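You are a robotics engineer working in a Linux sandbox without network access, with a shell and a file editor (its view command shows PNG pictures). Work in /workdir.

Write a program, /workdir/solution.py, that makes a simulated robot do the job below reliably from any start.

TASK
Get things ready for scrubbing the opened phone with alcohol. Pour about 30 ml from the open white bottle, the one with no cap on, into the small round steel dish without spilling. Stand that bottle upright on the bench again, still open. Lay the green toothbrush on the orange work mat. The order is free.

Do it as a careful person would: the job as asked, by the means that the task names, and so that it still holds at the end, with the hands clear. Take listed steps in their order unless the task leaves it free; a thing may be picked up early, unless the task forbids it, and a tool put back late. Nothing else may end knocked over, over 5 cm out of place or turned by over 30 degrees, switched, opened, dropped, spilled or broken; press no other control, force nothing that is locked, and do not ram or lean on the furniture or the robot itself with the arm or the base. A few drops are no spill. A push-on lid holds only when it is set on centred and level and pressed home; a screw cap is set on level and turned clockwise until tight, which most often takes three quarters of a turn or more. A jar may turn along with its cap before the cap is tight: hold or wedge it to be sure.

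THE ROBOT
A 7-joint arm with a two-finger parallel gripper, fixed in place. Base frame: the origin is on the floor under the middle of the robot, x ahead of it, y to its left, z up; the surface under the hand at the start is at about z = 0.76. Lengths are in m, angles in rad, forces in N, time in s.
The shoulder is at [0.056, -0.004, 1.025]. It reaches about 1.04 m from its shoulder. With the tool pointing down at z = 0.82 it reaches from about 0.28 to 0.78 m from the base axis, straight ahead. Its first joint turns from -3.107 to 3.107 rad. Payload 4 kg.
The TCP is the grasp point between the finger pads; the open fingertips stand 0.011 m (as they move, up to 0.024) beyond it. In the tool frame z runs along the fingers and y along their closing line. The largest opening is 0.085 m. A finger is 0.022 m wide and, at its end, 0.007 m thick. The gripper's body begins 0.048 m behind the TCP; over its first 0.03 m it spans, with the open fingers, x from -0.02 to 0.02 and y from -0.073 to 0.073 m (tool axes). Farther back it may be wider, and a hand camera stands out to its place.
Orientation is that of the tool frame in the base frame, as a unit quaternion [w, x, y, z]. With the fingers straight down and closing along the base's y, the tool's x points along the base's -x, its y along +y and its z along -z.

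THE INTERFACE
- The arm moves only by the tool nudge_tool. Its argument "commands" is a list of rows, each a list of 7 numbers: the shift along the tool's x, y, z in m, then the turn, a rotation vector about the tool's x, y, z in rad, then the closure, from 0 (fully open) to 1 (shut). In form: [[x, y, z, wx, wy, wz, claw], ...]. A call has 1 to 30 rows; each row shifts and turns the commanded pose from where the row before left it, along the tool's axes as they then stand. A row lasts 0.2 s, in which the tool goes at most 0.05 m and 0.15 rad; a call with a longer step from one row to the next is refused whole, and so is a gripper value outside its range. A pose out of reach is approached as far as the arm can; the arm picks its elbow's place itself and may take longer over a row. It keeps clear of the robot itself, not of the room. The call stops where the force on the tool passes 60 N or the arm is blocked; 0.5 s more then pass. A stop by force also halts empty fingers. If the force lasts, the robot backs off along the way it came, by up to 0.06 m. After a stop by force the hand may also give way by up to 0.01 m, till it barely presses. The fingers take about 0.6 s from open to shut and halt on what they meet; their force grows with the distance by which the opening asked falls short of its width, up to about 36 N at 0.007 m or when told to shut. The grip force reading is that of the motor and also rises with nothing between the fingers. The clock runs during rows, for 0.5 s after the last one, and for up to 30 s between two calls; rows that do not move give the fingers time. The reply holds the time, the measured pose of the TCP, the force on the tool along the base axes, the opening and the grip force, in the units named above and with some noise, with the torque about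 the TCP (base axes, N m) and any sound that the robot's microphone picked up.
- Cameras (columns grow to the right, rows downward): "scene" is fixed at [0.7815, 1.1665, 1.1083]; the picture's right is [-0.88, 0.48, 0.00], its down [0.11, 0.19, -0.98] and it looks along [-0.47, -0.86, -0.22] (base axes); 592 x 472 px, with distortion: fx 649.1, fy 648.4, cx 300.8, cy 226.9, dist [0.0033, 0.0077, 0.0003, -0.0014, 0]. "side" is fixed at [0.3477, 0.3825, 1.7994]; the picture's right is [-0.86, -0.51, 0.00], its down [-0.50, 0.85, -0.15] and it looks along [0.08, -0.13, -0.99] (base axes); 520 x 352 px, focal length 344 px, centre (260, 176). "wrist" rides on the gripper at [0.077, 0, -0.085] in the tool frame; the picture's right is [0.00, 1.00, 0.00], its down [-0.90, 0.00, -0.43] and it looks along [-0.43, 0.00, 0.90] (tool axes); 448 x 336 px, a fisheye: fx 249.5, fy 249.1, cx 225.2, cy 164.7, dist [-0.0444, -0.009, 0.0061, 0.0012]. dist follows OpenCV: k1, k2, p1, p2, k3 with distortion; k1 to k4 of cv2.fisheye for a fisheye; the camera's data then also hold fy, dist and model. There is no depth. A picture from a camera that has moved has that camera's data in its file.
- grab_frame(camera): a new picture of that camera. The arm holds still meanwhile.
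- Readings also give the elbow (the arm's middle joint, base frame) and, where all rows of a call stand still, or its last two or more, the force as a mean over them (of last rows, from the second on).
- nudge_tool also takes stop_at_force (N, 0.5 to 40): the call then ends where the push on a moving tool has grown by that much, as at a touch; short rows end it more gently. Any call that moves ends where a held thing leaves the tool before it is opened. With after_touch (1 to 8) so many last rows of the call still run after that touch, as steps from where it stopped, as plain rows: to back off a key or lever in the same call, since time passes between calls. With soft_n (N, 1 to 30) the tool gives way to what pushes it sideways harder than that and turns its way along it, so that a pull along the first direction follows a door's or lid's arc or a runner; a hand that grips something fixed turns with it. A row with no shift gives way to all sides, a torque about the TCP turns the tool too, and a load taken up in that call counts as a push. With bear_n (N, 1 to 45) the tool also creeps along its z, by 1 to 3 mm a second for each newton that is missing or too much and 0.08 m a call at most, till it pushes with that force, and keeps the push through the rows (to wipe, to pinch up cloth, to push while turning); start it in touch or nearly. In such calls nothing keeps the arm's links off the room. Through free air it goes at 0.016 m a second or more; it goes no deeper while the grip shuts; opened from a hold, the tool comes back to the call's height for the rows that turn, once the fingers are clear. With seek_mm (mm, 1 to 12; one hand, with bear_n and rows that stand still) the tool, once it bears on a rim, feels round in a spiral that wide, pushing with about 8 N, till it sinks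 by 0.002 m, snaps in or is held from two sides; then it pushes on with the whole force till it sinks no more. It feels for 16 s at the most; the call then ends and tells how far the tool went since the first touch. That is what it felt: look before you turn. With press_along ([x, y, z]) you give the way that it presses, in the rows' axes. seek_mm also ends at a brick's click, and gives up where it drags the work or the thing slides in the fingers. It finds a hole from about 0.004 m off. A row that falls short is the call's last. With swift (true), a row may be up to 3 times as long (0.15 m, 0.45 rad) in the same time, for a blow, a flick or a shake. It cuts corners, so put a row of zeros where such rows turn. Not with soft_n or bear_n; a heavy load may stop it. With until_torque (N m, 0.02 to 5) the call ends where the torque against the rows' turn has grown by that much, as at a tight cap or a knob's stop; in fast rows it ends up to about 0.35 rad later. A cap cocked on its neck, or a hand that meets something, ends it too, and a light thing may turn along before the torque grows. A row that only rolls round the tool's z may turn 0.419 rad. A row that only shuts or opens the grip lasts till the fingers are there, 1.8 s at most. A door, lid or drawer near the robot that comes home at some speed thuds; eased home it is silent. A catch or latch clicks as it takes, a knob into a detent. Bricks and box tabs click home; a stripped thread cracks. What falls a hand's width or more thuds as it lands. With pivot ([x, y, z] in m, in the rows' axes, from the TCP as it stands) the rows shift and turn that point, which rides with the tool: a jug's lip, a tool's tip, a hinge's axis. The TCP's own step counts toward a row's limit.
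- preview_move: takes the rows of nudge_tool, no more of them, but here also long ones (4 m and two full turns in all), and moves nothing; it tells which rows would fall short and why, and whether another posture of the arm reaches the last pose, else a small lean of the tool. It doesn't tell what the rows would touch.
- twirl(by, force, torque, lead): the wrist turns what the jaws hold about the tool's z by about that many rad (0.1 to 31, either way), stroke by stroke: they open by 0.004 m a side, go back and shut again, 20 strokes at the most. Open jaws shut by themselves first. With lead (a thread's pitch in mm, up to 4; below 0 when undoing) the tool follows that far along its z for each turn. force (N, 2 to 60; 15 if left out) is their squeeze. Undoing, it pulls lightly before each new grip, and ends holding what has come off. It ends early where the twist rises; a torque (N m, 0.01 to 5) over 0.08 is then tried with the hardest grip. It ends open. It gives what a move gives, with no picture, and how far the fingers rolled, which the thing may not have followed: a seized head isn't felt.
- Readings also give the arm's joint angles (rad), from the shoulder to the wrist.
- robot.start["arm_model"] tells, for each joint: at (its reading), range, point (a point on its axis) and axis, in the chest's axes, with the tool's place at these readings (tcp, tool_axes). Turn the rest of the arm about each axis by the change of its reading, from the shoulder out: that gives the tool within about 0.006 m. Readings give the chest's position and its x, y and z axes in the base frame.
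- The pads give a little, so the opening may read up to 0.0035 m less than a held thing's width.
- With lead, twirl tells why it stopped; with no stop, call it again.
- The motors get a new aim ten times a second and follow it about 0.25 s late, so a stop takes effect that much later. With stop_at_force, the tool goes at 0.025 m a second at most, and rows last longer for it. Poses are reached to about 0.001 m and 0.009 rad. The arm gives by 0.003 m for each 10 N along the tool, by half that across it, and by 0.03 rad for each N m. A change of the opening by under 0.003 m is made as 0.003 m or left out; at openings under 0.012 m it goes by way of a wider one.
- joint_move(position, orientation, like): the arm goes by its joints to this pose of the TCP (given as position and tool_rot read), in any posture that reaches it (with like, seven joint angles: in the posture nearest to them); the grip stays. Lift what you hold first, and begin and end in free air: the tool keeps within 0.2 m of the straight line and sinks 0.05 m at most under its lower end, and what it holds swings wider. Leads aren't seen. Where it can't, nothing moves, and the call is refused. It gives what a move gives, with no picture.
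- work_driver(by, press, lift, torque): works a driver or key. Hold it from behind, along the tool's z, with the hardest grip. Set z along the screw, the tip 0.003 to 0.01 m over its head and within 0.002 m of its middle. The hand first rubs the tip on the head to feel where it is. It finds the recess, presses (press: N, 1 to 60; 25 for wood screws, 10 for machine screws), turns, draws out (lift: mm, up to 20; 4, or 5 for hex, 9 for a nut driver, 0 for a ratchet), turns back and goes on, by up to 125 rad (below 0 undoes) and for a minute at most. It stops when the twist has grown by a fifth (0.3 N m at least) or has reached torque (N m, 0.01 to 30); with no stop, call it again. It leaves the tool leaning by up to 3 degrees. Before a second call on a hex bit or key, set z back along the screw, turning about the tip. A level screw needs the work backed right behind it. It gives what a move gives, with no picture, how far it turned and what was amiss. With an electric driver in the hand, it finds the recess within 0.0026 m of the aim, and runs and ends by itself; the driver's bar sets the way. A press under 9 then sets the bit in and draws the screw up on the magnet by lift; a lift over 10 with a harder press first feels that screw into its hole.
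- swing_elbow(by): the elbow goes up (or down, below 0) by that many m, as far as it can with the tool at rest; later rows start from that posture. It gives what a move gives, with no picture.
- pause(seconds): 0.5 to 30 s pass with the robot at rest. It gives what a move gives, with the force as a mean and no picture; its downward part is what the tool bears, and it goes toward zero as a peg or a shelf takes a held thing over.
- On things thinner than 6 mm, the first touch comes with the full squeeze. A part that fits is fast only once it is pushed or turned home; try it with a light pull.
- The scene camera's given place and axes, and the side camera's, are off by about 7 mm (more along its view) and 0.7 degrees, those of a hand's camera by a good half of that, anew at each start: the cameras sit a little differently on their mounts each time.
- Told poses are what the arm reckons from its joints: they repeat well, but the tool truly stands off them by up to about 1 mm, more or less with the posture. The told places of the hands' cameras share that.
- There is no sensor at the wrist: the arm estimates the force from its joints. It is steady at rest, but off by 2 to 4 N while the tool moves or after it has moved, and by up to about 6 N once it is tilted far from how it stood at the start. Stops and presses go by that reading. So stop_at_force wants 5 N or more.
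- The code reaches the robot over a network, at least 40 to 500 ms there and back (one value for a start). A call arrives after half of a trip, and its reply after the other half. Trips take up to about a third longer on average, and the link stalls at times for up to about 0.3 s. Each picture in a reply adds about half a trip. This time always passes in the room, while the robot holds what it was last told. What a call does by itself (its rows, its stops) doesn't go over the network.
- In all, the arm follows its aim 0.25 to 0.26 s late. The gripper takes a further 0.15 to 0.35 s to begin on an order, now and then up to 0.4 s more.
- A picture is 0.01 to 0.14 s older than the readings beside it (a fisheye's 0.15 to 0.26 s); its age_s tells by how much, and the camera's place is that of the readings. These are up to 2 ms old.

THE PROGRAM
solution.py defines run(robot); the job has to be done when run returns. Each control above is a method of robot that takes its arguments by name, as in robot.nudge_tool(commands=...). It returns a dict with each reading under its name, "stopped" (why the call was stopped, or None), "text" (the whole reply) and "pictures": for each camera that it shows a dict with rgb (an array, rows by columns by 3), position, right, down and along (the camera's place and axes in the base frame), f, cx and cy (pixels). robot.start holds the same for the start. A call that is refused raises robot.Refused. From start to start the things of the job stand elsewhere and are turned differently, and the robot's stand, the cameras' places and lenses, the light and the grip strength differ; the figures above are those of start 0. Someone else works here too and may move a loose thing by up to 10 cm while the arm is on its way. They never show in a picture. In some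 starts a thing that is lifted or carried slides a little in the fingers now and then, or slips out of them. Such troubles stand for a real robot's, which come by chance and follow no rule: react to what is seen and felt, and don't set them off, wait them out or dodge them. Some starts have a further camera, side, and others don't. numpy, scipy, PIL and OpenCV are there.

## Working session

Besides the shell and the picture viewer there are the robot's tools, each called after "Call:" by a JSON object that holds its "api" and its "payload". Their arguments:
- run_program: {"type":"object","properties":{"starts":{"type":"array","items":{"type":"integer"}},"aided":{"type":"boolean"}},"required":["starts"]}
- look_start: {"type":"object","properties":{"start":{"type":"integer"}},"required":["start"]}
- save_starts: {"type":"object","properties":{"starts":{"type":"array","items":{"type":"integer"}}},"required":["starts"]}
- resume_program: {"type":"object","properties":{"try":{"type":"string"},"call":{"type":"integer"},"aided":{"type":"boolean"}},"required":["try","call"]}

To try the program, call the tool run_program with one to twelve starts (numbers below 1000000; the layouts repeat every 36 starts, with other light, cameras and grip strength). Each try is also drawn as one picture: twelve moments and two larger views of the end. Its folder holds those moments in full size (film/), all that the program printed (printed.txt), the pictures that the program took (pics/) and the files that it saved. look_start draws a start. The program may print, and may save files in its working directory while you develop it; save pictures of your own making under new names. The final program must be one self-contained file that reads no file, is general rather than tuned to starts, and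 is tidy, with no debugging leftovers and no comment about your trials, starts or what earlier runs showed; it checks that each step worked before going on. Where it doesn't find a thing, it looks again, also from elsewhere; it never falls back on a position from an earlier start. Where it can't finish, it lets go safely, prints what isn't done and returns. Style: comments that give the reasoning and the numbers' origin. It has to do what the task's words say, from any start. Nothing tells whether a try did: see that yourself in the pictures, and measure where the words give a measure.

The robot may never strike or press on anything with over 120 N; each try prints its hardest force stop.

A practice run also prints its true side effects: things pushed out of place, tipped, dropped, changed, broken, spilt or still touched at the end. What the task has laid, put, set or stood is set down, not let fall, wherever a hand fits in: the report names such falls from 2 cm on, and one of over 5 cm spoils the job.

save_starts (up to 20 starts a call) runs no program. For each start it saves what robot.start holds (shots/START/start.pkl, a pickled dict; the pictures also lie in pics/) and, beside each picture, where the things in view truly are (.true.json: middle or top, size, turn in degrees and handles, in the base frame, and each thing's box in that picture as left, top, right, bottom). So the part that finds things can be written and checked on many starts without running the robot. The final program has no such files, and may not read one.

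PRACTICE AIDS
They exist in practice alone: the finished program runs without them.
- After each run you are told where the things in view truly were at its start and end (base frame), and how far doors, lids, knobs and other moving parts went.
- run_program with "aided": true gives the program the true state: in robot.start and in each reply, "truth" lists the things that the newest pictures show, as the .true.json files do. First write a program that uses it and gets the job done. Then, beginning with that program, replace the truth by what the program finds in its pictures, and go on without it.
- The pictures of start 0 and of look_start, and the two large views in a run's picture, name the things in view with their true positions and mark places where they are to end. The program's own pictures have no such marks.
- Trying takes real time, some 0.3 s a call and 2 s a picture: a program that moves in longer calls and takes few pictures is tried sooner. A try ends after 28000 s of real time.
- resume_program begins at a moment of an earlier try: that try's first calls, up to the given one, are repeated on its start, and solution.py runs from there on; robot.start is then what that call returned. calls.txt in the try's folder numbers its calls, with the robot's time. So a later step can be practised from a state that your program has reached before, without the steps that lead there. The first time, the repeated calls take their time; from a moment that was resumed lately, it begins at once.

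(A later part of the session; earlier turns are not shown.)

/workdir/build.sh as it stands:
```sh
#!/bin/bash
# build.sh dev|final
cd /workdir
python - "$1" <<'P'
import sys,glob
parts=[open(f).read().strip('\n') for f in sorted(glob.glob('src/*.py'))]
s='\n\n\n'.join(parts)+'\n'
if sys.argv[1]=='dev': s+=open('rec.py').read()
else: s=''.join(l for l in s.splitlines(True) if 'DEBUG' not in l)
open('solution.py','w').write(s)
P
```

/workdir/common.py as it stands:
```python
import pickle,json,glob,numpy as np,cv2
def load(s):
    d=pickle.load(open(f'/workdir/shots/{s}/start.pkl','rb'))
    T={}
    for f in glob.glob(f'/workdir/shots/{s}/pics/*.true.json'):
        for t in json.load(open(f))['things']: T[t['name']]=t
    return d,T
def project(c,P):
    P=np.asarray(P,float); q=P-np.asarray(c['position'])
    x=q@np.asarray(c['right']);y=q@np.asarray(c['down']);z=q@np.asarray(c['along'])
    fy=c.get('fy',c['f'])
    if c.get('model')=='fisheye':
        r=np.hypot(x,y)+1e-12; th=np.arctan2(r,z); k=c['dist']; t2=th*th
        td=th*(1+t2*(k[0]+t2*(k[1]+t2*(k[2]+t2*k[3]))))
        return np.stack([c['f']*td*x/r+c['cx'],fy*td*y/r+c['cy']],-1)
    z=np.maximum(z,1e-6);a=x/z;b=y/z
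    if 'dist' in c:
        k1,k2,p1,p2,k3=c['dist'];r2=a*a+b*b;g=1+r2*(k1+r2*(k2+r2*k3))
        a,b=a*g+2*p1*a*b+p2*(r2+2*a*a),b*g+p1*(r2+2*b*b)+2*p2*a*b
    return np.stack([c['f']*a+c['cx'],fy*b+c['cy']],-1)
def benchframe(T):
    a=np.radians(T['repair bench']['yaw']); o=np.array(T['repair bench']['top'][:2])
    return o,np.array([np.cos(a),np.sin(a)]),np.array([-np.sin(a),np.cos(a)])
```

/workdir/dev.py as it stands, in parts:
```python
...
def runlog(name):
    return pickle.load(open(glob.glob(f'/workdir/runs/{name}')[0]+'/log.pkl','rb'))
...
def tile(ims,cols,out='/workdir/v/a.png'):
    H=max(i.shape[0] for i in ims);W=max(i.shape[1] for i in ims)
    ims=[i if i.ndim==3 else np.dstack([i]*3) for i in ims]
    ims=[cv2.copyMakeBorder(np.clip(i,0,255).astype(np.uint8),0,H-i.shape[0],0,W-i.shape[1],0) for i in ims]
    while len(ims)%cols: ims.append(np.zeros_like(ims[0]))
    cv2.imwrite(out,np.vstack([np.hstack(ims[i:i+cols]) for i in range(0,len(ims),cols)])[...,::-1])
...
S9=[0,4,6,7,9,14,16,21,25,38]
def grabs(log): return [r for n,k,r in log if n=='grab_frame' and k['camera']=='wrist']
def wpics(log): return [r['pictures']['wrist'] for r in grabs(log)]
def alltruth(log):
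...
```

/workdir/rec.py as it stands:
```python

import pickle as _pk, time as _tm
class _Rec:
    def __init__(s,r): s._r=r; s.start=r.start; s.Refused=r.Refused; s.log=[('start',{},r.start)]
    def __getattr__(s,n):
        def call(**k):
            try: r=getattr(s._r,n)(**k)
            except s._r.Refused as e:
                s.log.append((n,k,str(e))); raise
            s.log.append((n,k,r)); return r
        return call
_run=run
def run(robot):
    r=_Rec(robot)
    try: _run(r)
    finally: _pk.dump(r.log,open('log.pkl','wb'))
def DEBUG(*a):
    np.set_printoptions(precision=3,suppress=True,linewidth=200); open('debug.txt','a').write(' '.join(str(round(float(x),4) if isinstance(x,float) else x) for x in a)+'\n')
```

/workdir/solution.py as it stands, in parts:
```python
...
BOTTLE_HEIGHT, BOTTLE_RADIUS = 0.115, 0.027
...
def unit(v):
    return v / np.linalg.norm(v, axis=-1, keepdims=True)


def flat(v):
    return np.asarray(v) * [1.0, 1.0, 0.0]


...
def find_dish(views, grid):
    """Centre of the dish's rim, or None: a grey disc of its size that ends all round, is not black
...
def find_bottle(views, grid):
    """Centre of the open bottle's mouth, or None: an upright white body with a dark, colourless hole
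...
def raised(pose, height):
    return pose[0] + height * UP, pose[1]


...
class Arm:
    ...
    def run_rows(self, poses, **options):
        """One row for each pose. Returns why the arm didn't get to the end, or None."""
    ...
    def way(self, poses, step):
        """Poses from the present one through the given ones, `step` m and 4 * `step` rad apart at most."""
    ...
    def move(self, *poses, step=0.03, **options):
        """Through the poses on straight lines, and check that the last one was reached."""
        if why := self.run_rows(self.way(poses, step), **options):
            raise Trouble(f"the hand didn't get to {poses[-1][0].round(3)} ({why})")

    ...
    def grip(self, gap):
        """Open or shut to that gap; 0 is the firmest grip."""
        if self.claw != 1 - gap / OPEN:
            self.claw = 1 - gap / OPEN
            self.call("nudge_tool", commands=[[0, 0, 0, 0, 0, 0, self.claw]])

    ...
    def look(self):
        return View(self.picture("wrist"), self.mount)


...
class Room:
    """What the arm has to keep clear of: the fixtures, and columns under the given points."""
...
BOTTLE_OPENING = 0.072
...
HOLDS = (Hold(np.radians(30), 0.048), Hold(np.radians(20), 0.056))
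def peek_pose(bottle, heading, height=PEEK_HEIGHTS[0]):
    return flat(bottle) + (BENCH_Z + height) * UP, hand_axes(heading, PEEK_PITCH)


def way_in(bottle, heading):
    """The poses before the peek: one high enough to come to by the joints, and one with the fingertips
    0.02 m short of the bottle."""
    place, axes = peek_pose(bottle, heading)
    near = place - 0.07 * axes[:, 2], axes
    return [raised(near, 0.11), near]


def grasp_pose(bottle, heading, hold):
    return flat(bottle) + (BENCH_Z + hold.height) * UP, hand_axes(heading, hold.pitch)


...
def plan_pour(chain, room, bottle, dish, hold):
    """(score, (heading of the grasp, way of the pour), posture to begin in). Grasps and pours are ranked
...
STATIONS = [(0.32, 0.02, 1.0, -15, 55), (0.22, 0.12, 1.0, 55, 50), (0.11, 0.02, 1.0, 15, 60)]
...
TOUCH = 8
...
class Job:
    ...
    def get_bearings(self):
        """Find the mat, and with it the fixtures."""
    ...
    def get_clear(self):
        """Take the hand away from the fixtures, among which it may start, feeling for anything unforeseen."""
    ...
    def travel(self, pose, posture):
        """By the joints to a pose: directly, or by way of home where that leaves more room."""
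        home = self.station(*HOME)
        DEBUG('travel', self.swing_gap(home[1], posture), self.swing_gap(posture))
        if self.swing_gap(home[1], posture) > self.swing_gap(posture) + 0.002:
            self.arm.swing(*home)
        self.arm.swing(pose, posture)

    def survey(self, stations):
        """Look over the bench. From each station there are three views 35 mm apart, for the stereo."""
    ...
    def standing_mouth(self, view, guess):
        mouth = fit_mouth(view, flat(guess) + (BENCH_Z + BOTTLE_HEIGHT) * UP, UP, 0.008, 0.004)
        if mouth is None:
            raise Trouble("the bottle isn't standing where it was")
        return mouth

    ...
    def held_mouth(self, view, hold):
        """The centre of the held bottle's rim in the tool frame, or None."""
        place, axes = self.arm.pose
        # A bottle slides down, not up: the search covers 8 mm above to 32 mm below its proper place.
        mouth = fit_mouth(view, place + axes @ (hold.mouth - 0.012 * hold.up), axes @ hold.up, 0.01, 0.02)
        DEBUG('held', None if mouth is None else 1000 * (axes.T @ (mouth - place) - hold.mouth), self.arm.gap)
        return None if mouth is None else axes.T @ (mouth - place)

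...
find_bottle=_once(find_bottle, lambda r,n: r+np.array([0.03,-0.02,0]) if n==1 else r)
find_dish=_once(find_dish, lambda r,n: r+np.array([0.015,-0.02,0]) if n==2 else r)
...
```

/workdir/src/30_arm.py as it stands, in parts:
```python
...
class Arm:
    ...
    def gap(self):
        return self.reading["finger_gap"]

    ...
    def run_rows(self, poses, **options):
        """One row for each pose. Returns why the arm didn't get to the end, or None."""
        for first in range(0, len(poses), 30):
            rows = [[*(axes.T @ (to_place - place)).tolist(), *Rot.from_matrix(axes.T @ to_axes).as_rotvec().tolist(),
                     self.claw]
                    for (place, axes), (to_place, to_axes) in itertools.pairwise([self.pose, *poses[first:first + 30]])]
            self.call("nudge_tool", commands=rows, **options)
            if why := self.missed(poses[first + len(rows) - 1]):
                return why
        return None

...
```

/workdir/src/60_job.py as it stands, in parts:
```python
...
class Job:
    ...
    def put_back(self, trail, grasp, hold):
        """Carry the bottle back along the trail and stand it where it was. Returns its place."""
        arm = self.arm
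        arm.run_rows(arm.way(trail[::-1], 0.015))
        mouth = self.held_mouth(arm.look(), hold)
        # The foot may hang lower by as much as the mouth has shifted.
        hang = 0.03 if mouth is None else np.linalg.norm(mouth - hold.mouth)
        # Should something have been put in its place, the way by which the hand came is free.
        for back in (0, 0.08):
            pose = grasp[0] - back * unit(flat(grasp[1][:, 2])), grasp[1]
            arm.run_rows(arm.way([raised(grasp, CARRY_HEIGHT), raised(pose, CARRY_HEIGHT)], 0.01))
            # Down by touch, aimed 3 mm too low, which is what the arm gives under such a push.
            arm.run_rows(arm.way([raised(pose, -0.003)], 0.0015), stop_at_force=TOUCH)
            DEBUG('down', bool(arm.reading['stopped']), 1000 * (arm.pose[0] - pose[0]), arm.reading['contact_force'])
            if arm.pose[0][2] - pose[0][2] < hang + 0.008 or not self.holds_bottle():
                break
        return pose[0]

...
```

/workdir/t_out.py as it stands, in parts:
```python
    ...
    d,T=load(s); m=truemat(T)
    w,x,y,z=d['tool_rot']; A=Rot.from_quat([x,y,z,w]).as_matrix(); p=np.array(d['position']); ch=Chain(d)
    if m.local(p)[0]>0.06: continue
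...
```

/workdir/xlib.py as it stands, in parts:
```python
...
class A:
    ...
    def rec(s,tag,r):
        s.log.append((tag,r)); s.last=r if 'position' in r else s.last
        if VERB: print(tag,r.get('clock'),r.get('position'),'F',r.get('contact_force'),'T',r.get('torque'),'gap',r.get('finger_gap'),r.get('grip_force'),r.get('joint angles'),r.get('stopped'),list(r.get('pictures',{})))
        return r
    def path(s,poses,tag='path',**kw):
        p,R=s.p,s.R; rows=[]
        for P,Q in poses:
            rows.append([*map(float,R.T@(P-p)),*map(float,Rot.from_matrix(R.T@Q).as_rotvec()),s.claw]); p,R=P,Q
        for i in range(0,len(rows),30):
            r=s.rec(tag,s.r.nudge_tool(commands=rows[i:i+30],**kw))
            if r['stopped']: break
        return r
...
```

```bash
cd /workdir && for s in 1004 1046; do echo == $s; grep -vE '^(rim|fall|travel|level)' runs/024_start$s/debug.txt | cut -c1-160; done
```

```text
== 1004
way 0.02 19 [-0.131 -0.213  1.203]
misfit 0.0007
bottle 0.8472
dish 0.5987
plan -0.0269 [60. 90. 30.] 1 [-0.347  1.024 -1.     1.306 -0.18   1.03   1.591]
bottle 0.8167
dish 0.5973
plan 0.0193 [ 80. 110.  30.] 1 [-0.126  1.163 -1.     0.908 -0.071  1.462  1.675]
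held [ 0.525 -0.343 -0.885] 0.0512
held [ 0.148 -0.495 -0.545] 0.0512
held [-4.496 -0.697 -4.312] 0.0512
held [-4.337 -0.643 -4.297] 0.0512
down True [ 0.541 -0.995  4.2  ] [-2.3, -0.6, 0.1]
held [ 0.648 -0.903  0.089] 0.0512
held [ 0.842 -0.968 -0.232] 0.0512
held [ 1.083 -1.164  0.289] 0.0512
held [0.86  0.139 0.292] 0.0512
dishfit 0.1873 [-0.009  0.012  0.   ]
held [-3.366 -0.452 -2.563] 0.0512
down True [ 0.649 -0.601  3.6  ] [-1.3, 0.3, 0.7]
bottle 0.8195
dish 0.5937
plan 0.0097 [ 80. 110.  20.] 1 [-0.132  1.164 -1.     0.905 -0.07   1.469  1.678]
held [ 0.622 -0.136 -1.016] 0.0512
held [ 0.787 -0.125 -0.965] 0.0512
held [-33.401  -2.036   2.39 ] 0.0307
bottle 0.2785
dish 0.3293
bottle 0.3691
dish 0.3097
brush 0.0264 (1, -0.02) [ 0.123  0.615 -1.     1.655  0.552  1.182 -0.018]
brush 0.0139 (1, 0) [ 0.128  0.591 -1.     1.688  0.536  1.163 -0.034]
gap 0.0112
gap 0.0108
laid stopped in row 5: the held thing left the tool; the commanded pose is now the measured one [-0.    -0.     0.002]
== 1046
way 0.02 30 [-0.253  0.064  0.993]
misfit 0.0007
bottle 0.8232
dish 0.6275
plan -0.0294 [35. 55. 30.] 1 [-0.629  0.861 -1.     1.683 -0.389  0.617  1.598]
bottle 0.8425
dish 0.6261
plan 0.0204 [50. 35. 30.] -1 [-0.539  0.947 -1.     1.494 -0.259  0.893  1.622]
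held [ 0.135 -0.009  1.042] 0.0531
held [-0.044  0.044  1.004] 0.0531
held [-0.103 -0.092  0.743] 0.0531
held [ 0.81  -0.21   0.939] 0.0531
dishfit 0.0999 [-0.006 -0.007  0.   ]
held [-0.185  0.022  1.443] 0.0531
down False [ 0.245  0.245 -0.3  ] [-4.5, -1.6, 7.5]
bottle 0.783
dish 0.59
plan 0.0199 [55. 40. 30.] -1 [-0.493  0.995 -1.     1.378 -0.206  1.016  1.626]
held [-0.662  0.111  0.847] 0.0525
held [-0.549  0.31   0.341] 0.0525
held [-1.316 -0.128 -0.393] 0.0513
held [-5.106 -0.665 -4.219] 0.0513
held [-5.781  0.153 -3.577] 0.0513
down True [ 0.847 -0.444  4.   ] [-1.5, -1.7, 2.8]
held [-0.512 -0.479  0.009] 0.0513
held [-31.825   0.165  14.49 ] 0.0516
held [-31.848   0.17   14.519] 0.0516
down True [ 0.6    0.156 34.3  ] [-2.3, -2.3, 2.9]
held [-0.514 -0.285  0.268] 0.0516
held [-31.406  -0.336  15.604] 0.0519
held [-31.446  -0.135  15.588] 0.0519
down True [ 0.339  0.324 35.7  ] [-0.1, -1.8, 2.5]
held [-0.104  0.16  -0.01 ] 0.0516
held [ 0.124 -0.033  0.015] 0.0516
held [-2.233 -0.013 -2.061] 0.0513
held [-6.552 -0.56  -4.89 ] 0.0513
down True [ 0.431 -0.598  5.   ] [-4.5, -1.1, 2.7]
held [0.153 0.119 0.723] 0.0513
held [0.337 0.022 0.566] 0.0513
held [-29.044  -1.1    20.733] 0.0516
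held [-29.282  -1.247  20.479] 0.0516
down True [-0.414  0.176 35.4  ] [-0.9, -1.5, 4.2]
bottle 0.8162
dish 0.6349
plan 0.0199 [ 75. 100.  30.] 1 [-0.267  1.182 -1.     0.847 -0.056  1.55   1.708]
held [-0.379 -0.642  0.407] 0.0537
held [-0.242 -0.62   0.162] 0.0537
held [ 0.008 -0.602  0.401] 0.0537
held [0.072 0.024 0.172] 0.0537
dishfit 0.8809 [ 0.002 -0.001  0.   ]
top 89.2468
held [-0.252 -0.199  0.192] 0.0537
down False [-0.144  0.207 -0.2  ] [0.7, -4.2, 8.3]
brush 0.0288 (1, 0) [-0.02   0.552 -1.     1.741  0.509  1.133  0.096]
brush 0.0287 (1, 0) [-0.07   0.483 -1.     1.826  0.458  1.085  0.135]
gap 0.0111
gap 0.0111
laid None [-0.  0. -0.]
```

View /workdir/runs/024_start1004/film.png

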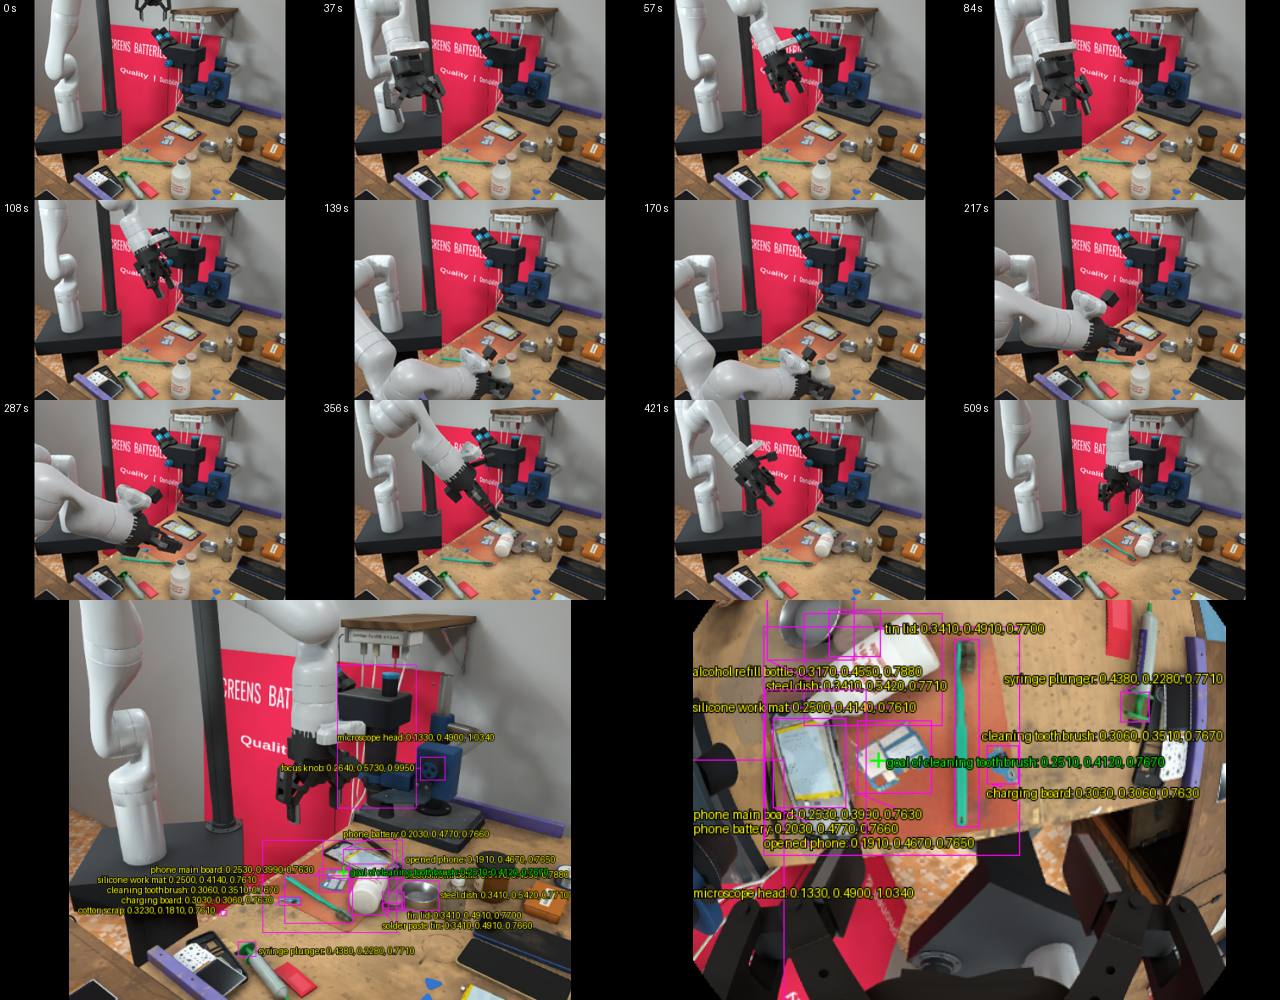

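```bash
cd /workdir && python - <<'P'
exec(open('dev.py').read())
log=runlog('024_start1004')
ims=[]
idx=[i for i,(n,k,r) in enumerate(log) if isinstance(r,dict) and 0.025<r.get('finger_gap',1)<0.031]
i0=idx[0]; print(idx)
for i,(n,k,r) in enumerate(log):
    if i0-8<i<i0+8 and isinstance(r,dict) and 'clock' in r: print(i,n,len(k.get('commands',[])),r['clock'],r['position'],r['contact_force'],r['finger_gap'],r['grip_force'],r.get('sound'),str(r.get('stopped'))[:90])
    if n=='grab_frame' and i0-8<i<i0+12: ims.append(cv2.putText(r['pictures']['wrist']['rgb'].copy(),str(i),(10,30),0,1,(255,0,0),2))
tile(ims,3)
print(log[i0][2]['text'])
P
```

```text
[172, 173]
165 nudge_tool 6 300.9 [0.526, 0.3825, 0.8162] [-0.1, 1.2, 0.3] 0.0725 0.0 None None
166 nudge_tool 1 302.9 [0.5257, 0.3828, 0.8156] [-0.3, 0.8, 0.4] 0.0512 33.0 None None
167 pause 0 304.2 [0.5257, 0.3828, 0.8156] [-0.4, 0.8, 0.3] 0.0512 32.5 None None
169 nudge_tool 3 306.0 [0.5264, 0.3824, 0.8516] [-0.6, 0.8, -2.7] 0.0512 32.4 None None
170 pause 0 307.3 [0.5264, 0.3826, 0.8513] [-0.5, 1.0, -3.0] 0.0512 32.5 None None
172 nudge_tool 16 312.1 [0.3113, 0.4812, 0.8524] [-2.0, 0.5, 3.5] 0.0307 27.6 None None
173 pause 0 313.5 [0.3114, 0.4812, 0.8524] [-1.9, 0.6, 3.4] 0.0307 27.7 None None
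175 nudge_tool 1 316.0 [0.3111, 0.4813, 0.8523] [-1.4, 0.4, -0.7] 0.072 0.2 None None
176 nudge_tool 20 320.7 [0.5263, 0.3812, 0.8239] [-2.1, 0.9, 0.3] 0.072 0.0 None None
177 pause 0 322.0 [0.5267, 0.381, 0.824] [-2.0, 0.9, 0.2] 0.072 0.1 None None
179 nudge_tool 10 325.1 [0.5583, 0.333, 0.9784] [-1.1, 0.6, -1.4] 0.072 0.0 None None
clock: 312.1
position: [0.3113, 0.4812, 0.8524]
tool_rot: [-0.557, 0.191, 0.798, 0.131]
contact_force: [-2.0, 0.5, 3.5]
torque: [-0.3, -0.36, 0.0]
finger_gap: 0.0307
grip_force: 27.6
joint angles: [0.206, 1.463, -1.054, 1.108, -0.061, 1.342, 1.916]
elbow: [0.471, 0.0771, 1.0759]
joints allow a turn about the tool's z of: [5.585, -1.745]
chest position: [-0.0001, -0.0, 1.0249]
chest axes: [[1.0, 0.0, 0.0001], [0.0, 1.0, 0.0001], [-0.0001, -0.0001, 1.0]]
```

View /workdir/v/a.png

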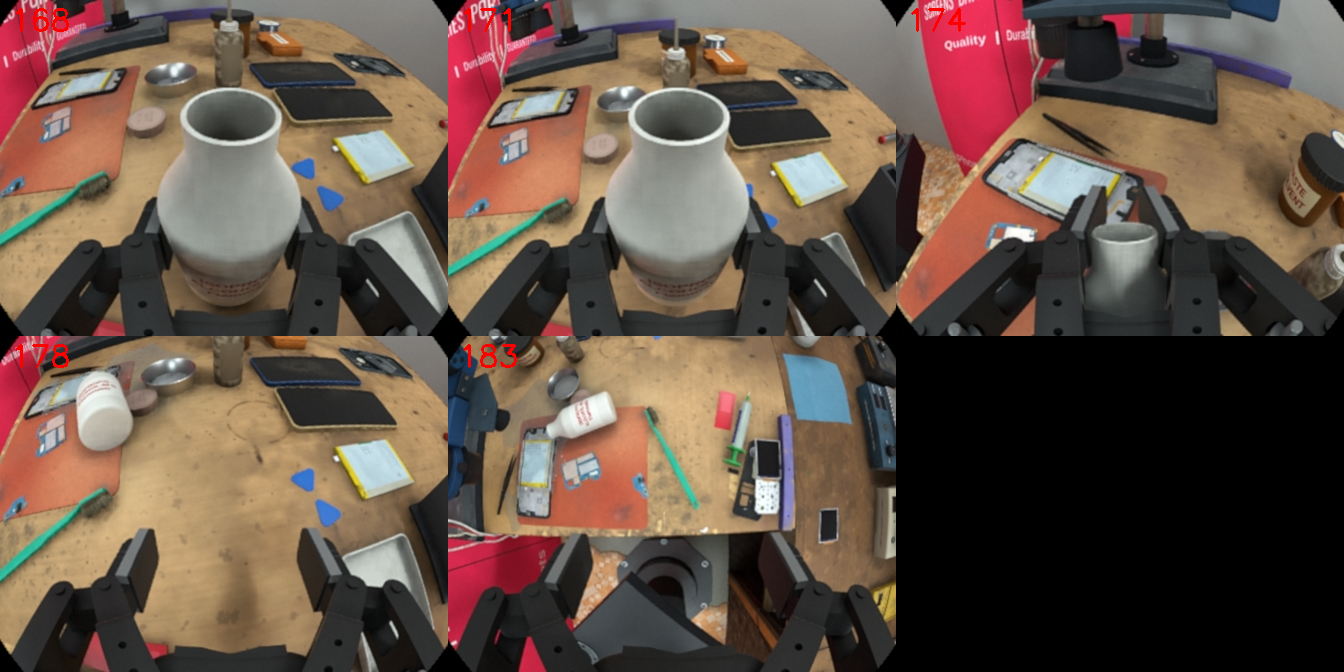

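```bash
cd /workdir && python - <<'P'
import glob,re,os
for d in sorted(glob.glob('runs/0*')):
    f=d+'/debug.txt'
    if not os.path.exists(f): continue
    out=[];cur=[]
    for l in open(f):
        if l.startswith('plan'):
            m=re.match(r'plan (\S+) \[(.*?)\]',l); cur.append('<%s>'%','.join(x.rstrip('.') for x in m.group(2).split()))
        if l.startswith('held'):
            m=re.match(r'held \[(.*)\] (\S+)',l)
            if not m: cur.append('None'); continue
            v=[float(x) for x in m.group(1).split()]
            cur.append('%.0f/%.0f(%.1f)'%(v[0],v[2],float(m.group(2))*1e3))
        if l.startswith('top'): cur.append('POUR')
        if l.startswith('down'): cur.append('|')
    print(d[5:],' '.join(cur))
P
```

```text
016_start46 <-5,5,30> -0/0(53.4) -0/0(53.4) -0/-0(53.4) 0/0(53.4) POUR -1/0(53.4) |
016_start48 <-20,5,30> -0/0(53.2) -0/1(53.2) -0/-0(52.7) -0/0(52.7) POUR -1/-1(52.0) |
016_start55 <-15,-10,30> -2/1(52.8) -2/0(52.8) -2/1(52.8) -2/0(52.8) POUR -2/1(52.8) |
016_start59 <-15,-10,30> -0/-0(53.3) -0/-0(53.3) -0/-0(53.3) 0/-1(53.3) POUR -0/0(53.3) |
016_start63 <5,20,30> 1/-0(52.8) 0/-1(52.0) 0/-1(52.0) 0/-1(52.0) POUR -3/-4(51.2) |
017_start43 <60,30,30> -2/1(51.1) -1/1(51.1) -1/1(51.1) -1/1(51.1) POUR -1/1(51.1) |
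017_start51 <45,110,20> 1/0(53.0) 1/0(53.0) 1/0(53.0) 1/-0(53.0) POUR 1/0(53.0) |
017_start57 <75,110,20> 0/0(52.8) 0/0(52.8) 0/-0(52.8) 2/-0(52.8) POUR 1/-0(52.4) |
017_start58 <35,85,30> -0/1(52.4) -0/1(52.4) 0/1(52.4) -0/1(52.4) POUR -0/1(52.4) |
017_start60 <40,20,30> 0/0(52.8) 0/1(52.8) 0/0(52.8) 1/0(52.8) POUR 0/1(52.8) |
017_start62 <70,110,20> 1/-0(51.2) 0/-0(51.2) 0/-0(51.2) -0/-4(51.2) -4/-6(51.2) | 0/-1(51.2) 0/-1(51.2) 0/-1(51.2) 1/-1(51.2) POUR -2/-4(51.2) |
017_start68 <80,110,20> 0/0(51.2) 0/0(51.2) -6/-6(51.2) -6/-6(51.2) | -0/1(51.2) -3/-4(51.2) -4/-4(51.2) | -0/-1(51.2) -0/-1(51.2) 0/-1(51.2) -3/-4(51.2) -10/-8(51.2) | 1/0(51.2) 0/0(51.2) 1/0(51.2) 1/0(51.2) POUR 1/0(51.2) |
017_start74 <55,40,30> 0/0(52.4) 0/0(52.4) 0/1(52.4) 0/0(52.4) POUR 1/1(52.4) |
021_start1010 
021_start1014 <-30,-10,30> 0/0(52.8) 0/0(52.8) 0/-0(52.8) 1/-0(52.8) POUR 0/0(52.8) |
021_start1028 <-15,0,30> -1/-0(52.9) -1/-0(52.9) -1/-0(52.9) -1/-0(52.9) POUR -1/-0(52.9) |
021_start1038 <-20,-10,30> -2/1(53.8) -1/1(53.8) -2/1(53.8) -1/1(53.8) POUR -3/-0(52.8) |
021_start1050 <-30,-10,30> -0/1(52.8) 0/0(52.8) -0/0(52.8) -0/-0(52.8) POUR -0/-0(52.4) |
023_start1009 <-10,5,30> -2/0(53.1) -2/1(53.1) -2/1(53.1) -2/-2(52.0) -3/-2(52.0) | -0/1(51.5) -0/1(51.5) 0/1(51.5) 1/1(51.5) POUR -0/1(51.5) |
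023_start1010 <80,110,30> 1/0(53.6) 1/0(53.6) 1/0(53.6) 2/0(53.6) POUR 1/0(53.6) |
023_start1028 <35,30,30> 1/-1(53.1) 1/-1(53.1) 1/-1(53.1) 1/-1(53.1) POUR 1/-2(53.1) |
023_start1034 <70,105,30> <70,105,20> -0/-0(51.5) -33/19(51.2) -33/19(51.2) | -1/1(51.2) -1/0(51.2) -5/-2(51.2) -5/-3(51.2) | -1/0(51.2) -1/0(51.2) -1/1(51.2) -0/1(51.2) POUR -5/-6(51.2) |
023_start1046 <55,40,30> -0/0(52.5) -0/0(52.5) -0/0(52.5) 0/-0(52.5) POUR -0/0(51.9) |
023_start14 <-10,0,30> 0/0(51.8) 1/0(51.8) 0/0(51.8) 1/-0(51.5) POUR -4/-3(51.1) |
024_start1004 <60,90,30> <80,110,30> 1/-1(51.2) 0/-1(51.2) -4/-4(51.2) -4/-4(51.2) | 1/0(51.2) 1/-0(51.2) 1/0(51.2) 1/0(51.2) -3/-3(51.2) | <80,110,20> 1/-1(51.2) 1/-1(51.2) -33/2(30.7)
024_start1028 <55,75,30> <-15,0,30> -1/0(53.1) -0/0(53.1) -1/0(53.1) -0/-0(53.1) -1/0(53.1) | <-15,0,30> -0/0(52.9) 0/0(52.9) 0/0(52.9) 0/-0(52.9) POUR -0/0(52.9) |
024_start1046 <35,55,30> <50,35,30> 0/1(53.1) -0/1(53.1) -0/1(53.1) 1/1(53.1) -0/1(53.1) | <55,40,30> -1/1(52.5) -1/0(52.5) -1/-0(51.3) -5/-4(51.3) -6/-4(51.3) | -1/0(51.3) -32/14(51.6) -32/15(51.6) | -1/0(51.6) -31/16(51.9) -31/16(51.9) | -0/-0(51.6) 0/0(51.6) -2/-2(51.3) -7/-5(51.3) | 0/1(51.3) 0/1(51.3) -29/21(51.6) -29/20(51.6) | <75,100,30> -0/0(53.7) -0/0(53.7) 0/0(53.7) 0/0(53.7) POUR -0/0(53.7) |
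```

```bash
cd /workdir && python - <<'P'
exec(open('dev.py').read())
from common import load
import os
rows=[]
for d in sorted(glob.glob('runs/0*')):
    if not os.path.exists(d+'/log.pkl'): continue
    s=int(d.split('start')[1]); 
    if int(d[5:8])<10: continue
    log=pickle.load(open(d+'/log.pkl','rb'))
    ss=s if os.path.exists(f'shots/{s}') else s%36
    try: _,T=load(ss); yaw=T['alcohol refill bottle']['yaw']
    except Exception as e: continue
    for n,k,r in log:
        if n=='nudge_tool' and isinstance(r,dict) and k['commands'][0][6]==1 and 0.048<r['finger_gap']<0.056:
            w,x,y,z=r['tool_rot']; A=Rot.from_quat([x,y,z,w]).as_matrix(); h=np.degrees(np.arctan2(A[1,1],A[0,1]))
            rows.append((s,h-yaw,r['finger_gap']*1e3,r['grip_force'])); break
R=np.array(rows)
for N in (6,8,10,12,14,16):
    ph=np.radians(R[:,1]*N); X=np.c_[np.ones(len(R)),np.cos(ph),np.sin(ph)]
    c=np.linalg.lstsq(X,R[:,2],rcond=None)[0]; print(N,c,np.std(X@c-R[:,2]))
for r in sorted(rows,key=lambda r:r[1]%36): print(r[0],round(r[1]%36,1),round(r[1]%30,1),r[2],r[3])
P
```

```text
Traceback (most recent call last):
  File "<stdin>", line 13, in <module>
ValueError: not enough values to unpack (expected 3, got 2)
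```

```bash
cd /workdir && cat > t_gap.py <<'P'
exec(open('dev.py').read())
from common import load
import os
rows=[]
for d in sorted(glob.glob('runs/0*')):
    if not os.path.exists(d+'/log.pkl'): continue
    s=int(d.split('start')[1]); 
    if int(d[5:8])<10: continue
    log=pickle.load(open(d+'/log.pkl','rb'))
    ss=s if os.path.exists(f'shots/{s}') else s%36
    try: _,T=load(ss); yaw=T['alcohol refill bottle']['yaw']
    except Exception as e: continue
    for n,k,r in [l for l in log if len(l)==3]:
        if n=='nudge_tool' and isinstance(r,dict) and k['commands'][0][6]==1 and 0.048<r['finger_gap']<0.056:
            w,x,y,z=r['tool_rot']; A=Rot.from_quat([x,y,z,w]).as_matrix(); h=np.degrees(np.arctan2(A[1,1],A[0,1]))
            rows.append((s,h-yaw,r['finger_gap']*1e3,r['grip_force'])); break
R=np.array(rows)
for N in (6,8,10,12,14,16):
    ph=np.radians(R[:,1]*N); X=np.c_[np.ones(len(R)),np.cos(ph),np.sin(ph)]
    c=np.linalg.lstsq(X,R[:,2],rcond=None)[0]; print(N,c,np.std(X@c-R[:,2]))
print([(r[0],round(r[1]%36),round(r[2],1),r[3]) for r in sorted(rows,key=lambda r:r[1]%36)])
P
python t_gap.py
```

```text
6 [52.5681 -0.1784 -0.0469] 0.7956794774380027
8 [52.6607  0.2998 -0.1841] 0.7689216975597732
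10 [52.6512  1.2555  0.0221] 0.25156800774997484
12 [52.5066  0.3227  0.4368] 0.7160776137466314
14 [52.5788  0.1704 -0.2162] 0.7821990700569713
16 [52.6107  0.0868 -0.0648] 0.8022870258109696
[(8, 1, 53.6, 31.7), (1038, 4, 53.8, 33.5), (46, 4, 53.4, 32.3), (1046, 6, 53.1, 43.0), (1028, 7, 53.1, 25.0), (48, 7, 53.2, 35.7), (1014, 8, 52.8, 28.9), (1050, 9, 52.8, 42.3), (21, 10, 52.9, 23.2), (57, 10, 52.8, 39.6), (1046, 11, 52.5, 42.7), (74, 11, 52.4, 30.7), (58, 12, 52.4, 39.2), (14, 13, 51.8, 28.7), (62, 15, 51.2, 20.9), (1034, 15, 51.5, 19.3), (7, 18, 51.2, 36.2), (43, 19, 51.1, 25.7), (26, 19, 51.2, 29.1), (68, 20, 51.2, 35.8), (1004, 20, 51.2, 33.2), (55, 25, 52.8, 22.6), (0, 26, 52.7, 36.6), (60, 27, 52.8, 39.9), (63, 27, 52.8, 28.7), (1028, 28, 53.1, 24.8), (1028, 29, 52.9, 24.6), (59, 29, 53.3, 43.1), (22, 29, 53.3, 19.8), (15, 30, 53.3, 29.0), (51, 30, 53.0, 31.9), (1009, 31, 53.1, 22.6), (1010, 35, 53.6, 29.4)]
```

```bash
cd /workdir && cat > x5.py <<'P'

def run(robot):
    job=Job(robot); job.get_bearings(); job.get_clear(); job.survey(STATIONS); arm=job.arm
    yaw=np.radians([t for t in robot.start['truth'] if t['name']=='alcohol refill bottle'][0]['yaw'])
    bottle,dish=find_bottle(job.views,job.grid),find_dish(job.views,job.grid)
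    others=job.tops[(np.linalg.norm(flat(job.tops-bottle),axis=1)>BOTTLE_RADIUS+0.015)]
    room=Room(job.bench,others); hold=HOLDS[0]
    score,(h0,way),posture=plan_pour(arm.chain,room,bottle,dish,hold)
    arm.grip(BOTTLE_OPENING); job.travel(way_in(bottle,h0)[0],posture)
    arm.move(way_in(bottle,h0)[1],step=0.02); bottle=job.standing_mouth(arm.look(),bottle)
    per=np.radians(36)
    for off in (18,0,18,0,18,18):
        h=h0+((yaw+np.radians(off)-h0+per/2)%per-per/2)
        arm.move(peek_pose(bottle,h),step=0.012); bottle=job.standing_mouth(arm.look(),bottle)
        grasp=grasp_pose(bottle,h,hold); arm.move(grasp,step=0.012); arm.grip(0)
        up=raised(grasp,0.02); back=(up[0]-0.04*unit(flat(grasp[1][:,2])),up[1]); out=[]
        for poses in ([],[up],[back,up,back,up],[back,up,back,up]):
            if poses: arm.move(*poses,step=0.015)
            m=job.held_mouth(arm.look(),hold)
            out.append('None' if m is None else '%.0f/%.0f(%.1f)'%(1e3*(m-hold.mouth)[0],1e3*(m-hold.mouth)[2],arm.gap*1e3))
            if m is None or np.linalg.norm(m-hold.mouth)>0.012: break
        print(off,*out)
        arm.run_rows(arm.way([raised(grasp,-0.003)],0.0015),stop_at_force=TOUCH); arm.grip(BOTTLE_OPENING)
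P
./build.sh dev; cat x5.py >> solution.py
```

```text
(no output)
```

Call:
{"api": "run_program", "payload": {"starts": [59,60,55,1014], "aided": true}}

```text
start 59: the program ran to its end; ended at 204 s after 143 calls; force stops 0; side effects: none; picture: runs/025_start59/film.png
truly, at the start (base frame, m): alcohol refill bottle middle [0.674, 0.382, 0.817], turned -127.0 degrees; steel dish middle [0.544, 0.545, 0.771], turned -45.0 degrees; repair bench top [0.701, 0.502, 0.76], turned -45.0 degrees; cleaning toothbrush middle [0.444, 0.313, 0.766], turned -115.0 degrees; silicone work mat middle [0.356, 0.449, 0.761], turned -47.0 degrees; syringe plunger middle [0.544, 0.263, 0.771], slid to 0.0 (shut 0.0, open 0.019); foam gasket middle [0.532, 0.249, 0.76], turned -64.0 degrees; cotton scrap middle [0.429, 0.216, 0.761]; button phone housing middle [0.547, 0.211, 0.763], turned -62.0 degrees; button phone board middle [0.566, 0.203, 0.768], turned -51.0 degrees; flux syringe middle [0.61, 0.296, 0.77], turned 27.0 degrees; charging board middle [0.409, 0.341, 0.763], turned -117.0 degrees; zoom knob middle [0.248, 0.455, 1.045], turned to 0.0 degrees (shut 0.0, open 270.0); plastic opening wedge middle [0.602, 0.328, 0.762], turned -57.0 degrees; phone main board middle [0.359, 0.435, 0.763], turned -28.0 degrees; small display middle [0.596, 0.041, 0.761], turned -44.0 degrees
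truly, at the end (base frame, m): alcohol refill bottle middle [0.673, 0.387, 0.817], turned -124.0 degrees; steel dish middle [0.544, 0.545, 0.771], turned -45.0 degrees; repair bench top [0.701, 0.502, 0.76], turned -45.0 degrees; cleaning toothbrush middle [0.444, 0.313, 0.766], turned -115.0 degrees; silicone work mat middle [0.356, 0.449, 0.761], turned -47.0 degrees; plastic opening wedge middle [0.602, 0.328, 0.762], turned -57.0 degrees; parts tray middle [0.753, 0.463, 0.767], turned -45.0 degrees; flux syringe middle [0.61, 0.296, 0.77], turned 27.0 degrees; opening pick middle [0.67, 0.51, 0.761], turned 65.0 degrees; opening pick middle [0.642, 0.531, 0.761], turned -5.0 degrees; syringe plunger middle [0.544, 0.263, 0.771], slid to 0.0 (shut 0.0, open 0.019); bottle cap middle [0.855, 0.403, 0.766], turned -45.0 degrees; button phone board middle [0.566, 0.203, 0.768], turned -51.0 degrees; flat screwdriver middle [0.813, 0.534, 0.822], turned -45.0 degrees; three-wing screwdriver middle [0.83, 0.517, 0.822], turned -45.0 degrees; screwdriver rack middle [0.806, 0.545, 0.794], turned -45.0 degrees
truly, parts that move: syringe plunger slides from 0 (shut) to 19 (open) mm: 0 at the start, 0 to 0 on the way, 0 at the end; zoom knob turns from 0 (shut) to 270 (open) degrees: 0 at the start, 0 to 0 on the way, 0 at the end; microscope head slides from -20 (shut) to 20 (open) mm: -0.3 at the start, -0.3 to -0.3 on the way, -0.3 at the end; focus knob turns from -180 (shut) to 180 (open) degrees: -2.5 at the start, -2.5 to -2.5 on the way, -2.5 at the end; heating plate dial turns from 0 (shut) to 180 (open) degrees: 0 at the start, 0 to 0 on the way, 0 at the end; bottle side slides from 0 (shut) to 5 (open) mm: -0 at the start, -0 to -0 on the way, -0 at the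 end
18 -0/0(53.6) -0/1(53.6) -0/0(53.6) -0/0(53.6)
0 0/1(51.1) 0/2(51.1) -0/1(51.1) 0/1(51.1)
18 -1/0(53.6) -1/0(53.6) -1/1(53.6) -1/0(53.6)
0 -0/1(51.1) -0/1(51.1) -0/1(51.1) -0/1(51.1)
18 -0/1(53.6) -0/1(53.6) -1/1(53.6) -1/1(53.6)
18 -1/1(53.6) -1/1(53.6) -1/1(53.6) -0/1(53.6)

start 60: the program ran to its end; ended at 209 s after 146 calls; force stops 0; side effects: none; picture: runs/025_start60/film.png
truly, at the start (base frame, m): alcohol refill bottle middle [0.552, 0.319, 0.817], turned 74.0 degrees; steel dish middle [0.462, 0.419, 0.771], turned 44.0 degrees; repair bench top [0.595, 0.396, 0.76], turned -45.0 degrees; cleaning toothbrush middle [0.374, 0.23, 0.766], turned -109.0 degrees; silicone work mat middle [0.25, 0.343, 0.761], turned -47.0 degrees; microscope head middle [0.133, 0.419, 1.034], slid to -0.0003 (shut -0.02, open 0.02); focus knob middle [0.264, 0.502, 0.995], turned to -2.5 degrees (shut -180.0, open 180.0); zoom knob middle [0.142, 0.349, 1.045], turned to 0.0 degrees (shut 0.0, open 270.0); microscope boom middle [0.173, 0.562, 0.987], turned to -0.0 degrees (shut 0.0, open 40.0); white usb plug middle [0.062, 0.503, 1.176], turned -45.0 degrees; red usb plug middle [0.046, 0.488, 1.176], turned -45.0 degrees; spout cap middle [0.399, 0.513, 0.867], turned -45.0 degrees; phone battery middle [0.203, 0.407, 0.766], turned -51.0 degrees; opened phone middle [0.192, 0.397, 0.765], turned -51.0 degrees; phone main board middle [0.253, 0.329, 0.763], turned -28.0 degrees; long white charging lead middle [0.03, 0.442, 0.832]
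truly, at the end (base frame, m): alcohol refill bottle middle [0.552, 0.323, 0.817], turned 76.0 degrees; steel dish middle [0.462, 0.419, 0.771], turned 44.0 degrees; repair bench top [0.595, 0.396, 0.76], turned -45.0 degrees; cleaning toothbrush middle [0.374, 0.23, 0.766], turned -109.0 degrees; silicone work mat middle [0.25, 0.343, 0.761], turned -47.0 degrees; opening pick middle [0.564, 0.404, 0.761], turned 65.0 degrees; parts tray middle [0.647, 0.357, 0.767], turned -45.0 degrees; opening pick middle [0.536, 0.425, 0.761], turned -5.0 degrees; plastic opening wedge middle [0.496, 0.222, 0.762], turned -57.0 degrees; flux syringe middle [0.504, 0.19, 0.77], turned 27.0 degrees; replacement battery middle [0.597, 0.485, 0.762], turned -42.0 degrees; star screwdriver middle [0.69, 0.445, 0.822], turned -45.0 degrees; tin lid middle [0.379, 0.39, 0.77], turned -45.0 degrees; screwdriver rack middle [0.7, 0.439, 0.794], turned -45.0 degrees; solder paste tin middle [0.379, 0.39, 0.766], turned -45.0 degrees; flat screwdriver middle [0.707, 0.428, 0.822], turned -45.0 degrees
truly, parts that move: microscope head slides from -20 (shut) to 20 (open) mm: -0.3 at the start, -0.3 to -0.3 on the way, -0.3 at the end; focus knob turns from -180 (shut) to 180 (open) degrees: -2.5 at the start, -2.5 to -2.5 on the way, -2.5 at the end; zoom knob turns from 0 (shut) to 270 (open) degrees: 0 at the start, 0 to 0 on the way, 0 at the end; microscope boom turns from 0 (shut) to 40 (open) degrees: -0 at the start, -0 to -0 on the way, -0 at the end; syringe plunger slides from 0 (shut) to 19 (open) mm: 0 at the start, 0 to 0 on the way, 0 at the end; heating plate dial turns from 0 (shut) to 180 (open) degrees: 0 at the start, 0 to 0 on the way, 0 at the end; heating plate button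 slides from 0 (shut) to 2 (open) mm: -0 at the start, -0 to -0 on the way, -0 at the end
18 -1/1(53.6) -1/1(53.6) -1/1(53.6) -1/1(53.6)
0 -1/1(51.3) -1/1(51.3) -1/1(51.3) -1/1(51.3)
18 -1/2(53.6) -1/2(53.6) -1/2(53.6) -1/1(53.6)
0 -1/1(51.3) -1/1(51.3) -1/1(51.3) -1/1(51.3)
18 -1/1(53.6) -1/1(53.6) -1/1(53.6) -1/1(53.6)
18 -0/1(53.6) -0/1(53.6) -1/1(53.6) -1/1(53.6)

start 55: the program ran to its end; ended at 237 s after 146 calls; force stops 0; side effects: none; picture: runs/025_start55/film.png
truly, at the start (base frame, m): alcohol refill bottle middle [0.505, 0.506, 0.817], turned -160.0 degrees; steel dish middle [0.438, 0.58, 0.771], turned -45.0 degrees; repair bench top [0.595, 0.537, 0.76], turned -45.0 degrees; cleaning toothbrush middle [0.374, 0.371, 0.766], turned -109.0 degrees; silicone work mat middle [0.25, 0.484, 0.761], turned -47.0 degrees; zoom knob middle [0.142, 0.49, 1.045], turned to 0.0 degrees (shut 0.0, open 270.0); white usb plug middle [-0.02, 0.577, 1.176], turned -45.0 degrees; cream usb plug middle [0.013, 0.596, 1.176], turned -45.0 degrees; microscope head middle [0.133, 0.561, 1.034], slid to -0.0004 (shut -0.02, open 0.02); red usb plug middle [0.047, 0.629, 1.176], turned -45.0 degrees; white usb plug middle [0.062, 0.645, 1.176], turned -45.0 degrees; short white charging lead middle [-0.028, 0.57, 0.88]; ring light lead middle [0.068, 0.647, 0.916]; red charging lead middle [0.022, 0.58, 0.838]; long white charging lead middle [0.03, 0.583, 0.832]; cream charging lead middle [0.005, 0.572, 0.806]
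truly, at the end (base frame, m): alcohol refill bottle middle [0.507, 0.504, 0.817], turned -160.0 degrees; steel dish middle [0.353, 0.601, 0.771], turned -50.0 degrees; repair bench top [0.595, 0.537, 0.76], turned -45.0 degrees; cleaning toothbrush middle [0.374, 0.371, 0.766], turned -109.0 degrees; silicone work mat middle [0.25, 0.484, 0.761], turned -47.0 degrees; opening pick middle [0.536, 0.566, 0.761], turned -5.0 degrees; opening pick middle [0.564, 0.545, 0.761], turned 65.0 degrees; tin lid middle [0.379, 0.531, 0.77], turned -45.0 degrees; solder paste tin middle [0.379, 0.531, 0.766], turned -45.0 degrees; plastic opening wedge middle [0.496, 0.363, 0.762], turned -57.0 degrees; parts tray middle [0.647, 0.499, 0.767], turned -45.0 degrees; replacement battery middle [0.598, 0.626, 0.762], turned -42.0 degrees; bottle side middle [0.41, 0.644, 0.797], slid to -0.0 (shut 0.0, open 0.005); flux syringe middle [0.504, 0.332, 0.77], turned 27.0 degrees; alcohol squeeze bottle middle [0.4, 0.654, 0.802], turned -45.0 degrees; spout cap middle [0.4, 0.654, 0.867], turned -45.0 degrees
truly, parts that move: zoom knob turns from 0 (shut) to 270 (open) degrees: 0 at the start, 0 to 0 on the way, 0 at the end; microscope head slides from -20 (shut) to 20 (open) mm: -0.4 at the start, -0.4 to -0.4 on the way, -0.4 at the end; syringe plunger slides from 0 (shut) to 19 (open) mm: 0 at the start, 0 to 0 on the way, 0 at the end; focus knob turns from -180 (shut) to 180 (open) degrees: -3.2 at the start, -3.2 to -3.2 on the way, -3.2 at the end; heating plate dial turns from 0 (shut) to 180 (open) degrees: 0 at the start, 0 to 0 on the way, 0 at the end; bottle side slides from 0 (shut) to 5 (open) mm: -0 at the start, -0 to -0 on the way, -0 at the end
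18 -2/1(53.6) -2/1(53.6) -2/1(53.6) -2/1(53.6)
0 -2/0(51.2) -2/0(51.2) -2/0(51.2) -2/0(51.2)
18 -3/2(53.6) -3/2(53.6) -3/2(53.6) -4/1(53.2)
0 -1/1(52.4) -2/-1(51.2) -2/-0(51.2) -2/-0(51.2)
18 -1/2(53.6) -0/2(53.6) -1/2(53.6) -1/2(53.6)
18 -2/1(53.6) -2/1(53.6) -2/1(53.6) -2/1(53.6)

start 1014: the program ran to its end; ended at 208 s after 144 calls; force stops 0; side effects: none; picture: runs/025_start1014/film.png
truly, at the start (base frame, m): alcohol refill bottle middle [0.69, 0.331, 0.817], turned 94.0 degrees; steel dish middle [0.544, 0.474, 0.771], turned -45.0 degrees; repair bench top [0.701, 0.431, 0.76], turned -45.0 degrees; cleaning toothbrush middle [0.48, 0.265, 0.766], turned -109.0 degrees; silicone work mat middle [0.356, 0.378, 0.761], turned -47.0 degrees; cream usb plug middle [0.12, 0.49, 1.176], turned -45.0 degrees; red usb plug middle [0.153, 0.523, 1.176], turned -45.0 degrees; white usb plug middle [0.168, 0.539, 1.176], turned -45.0 degrees; zoom knob middle [0.248, 0.384, 1.045], turned to 0.0 degrees (shut 0.0, open 270.0); microscope head middle [0.239, 0.455, 1.034], slid to -0.0003 (shut -0.02, open 0.02); short white charging lead middle [0.078, 0.464, 0.88]; ring light lead middle [0.174, 0.541, 0.916]; microscope boom middle [0.28, 0.597, 0.987], turned to -0.0 degrees (shut 0.0, open 40.0); focus knob middle [0.37, 0.538, 0.995], turned to -2.5 degrees (shut -180.0, open 180.0); red charging lead middle [0.128, 0.473, 0.838]; long white charging lead middle [0.136, 0.477, 0.832]
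truly, at the end (base frame, m): alcohol refill bottle middle [0.694, 0.333, 0.817], turned 91.0 degrees; steel dish middle [0.544, 0.474, 0.771], turned -45.0 degrees; repair bench top [0.701, 0.431, 0.76], turned -45.0 degrees; cleaning toothbrush middle [0.48, 0.265, 0.766], turned -109.0 degrees; silicone work mat middle [0.356, 0.378, 0.761], turned -47.0 degrees; parts tray middle [0.753, 0.392, 0.767], turned -45.0 degrees; opening pick middle [0.67, 0.439, 0.761], turned 65.0 degrees; plastic opening wedge middle [0.602, 0.257, 0.762], turned -57.0 degrees; opening pick middle [0.642, 0.46, 0.761], turned -5.0 degrees; flux syringe middle [0.611, 0.225, 0.77], turned 27.0 degrees; bottle cap middle [0.856, 0.332, 0.766], turned -45.0 degrees; flat screwdriver middle [0.814, 0.463, 0.822], turned -45.0 degrees; three-wing screwdriver middle [0.831, 0.446, 0.822], turned -45.0 degrees; screwdriver rack middle [0.806, 0.474, 0.794], turned -45.0 degrees; star screwdriver middle [0.797, 0.48, 0.822], turned -45.0 degrees; replacement battery middle [0.704, 0.52, 0.762], turned -42.0 degrees
truly, parts that move: zoom knob turns from 0 (shut) to 270 (open) degrees: 0 at the start, 0 to 0 on the way, 0 at the end; microscope head slides from -20 (shut) to 20 (open) mm: -0.3 at the start, -0.3 to -0.3 on the way, -0.3 at the end; microscope boom turns from 0 (shut) to 40 (open) degrees: -0 at the start, -0 to -0 on the way, -0 at the end; focus knob turns from -180 (shut) to 180 (open) degrees: -2.5 at the start, -2.5 to -2.5 on the way, -2.5 at the end; syringe plunger slides from 0 (shut) to 19 (open) mm: 0 at the start, 0 to 0 on the way, 0 at the end; heating plate dial turns from 0 (shut) to 180 (open) degrees: 0 at the start, 0 to 0 on the way, 0 at the end; heating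 plate button slides from 0 (shut) to 2 (open) mm: -0 at the start, -0 to -0 on the way, -0 at the end; bottle side slides from 0 (shut) to 5 (open) mm: -0 at the start, -0 to -0 on the way, -0 at the end
18 -0/1(53.7) 0/1(53.7) 0/0(53.7) -0/0(53.7)
0 -0/0(51.3) -1/0(51.3) -1/0(51.3) -0/-0(51.3)
18 0/0(53.7) 0/-0(53.7) -0/-0(53.7) 0/0(53.7)
0 -0/0(51.7) 0/-0(51.7) -0/0(51.7) 0/0(51.7)
18 -0/0(53.7) -0/1(53.7) -0/1(53.7) -0/1(53.7)
18 -0/1(53.7) -0/1(53.7) -0/1(53.7) -0/1(53.7)
```

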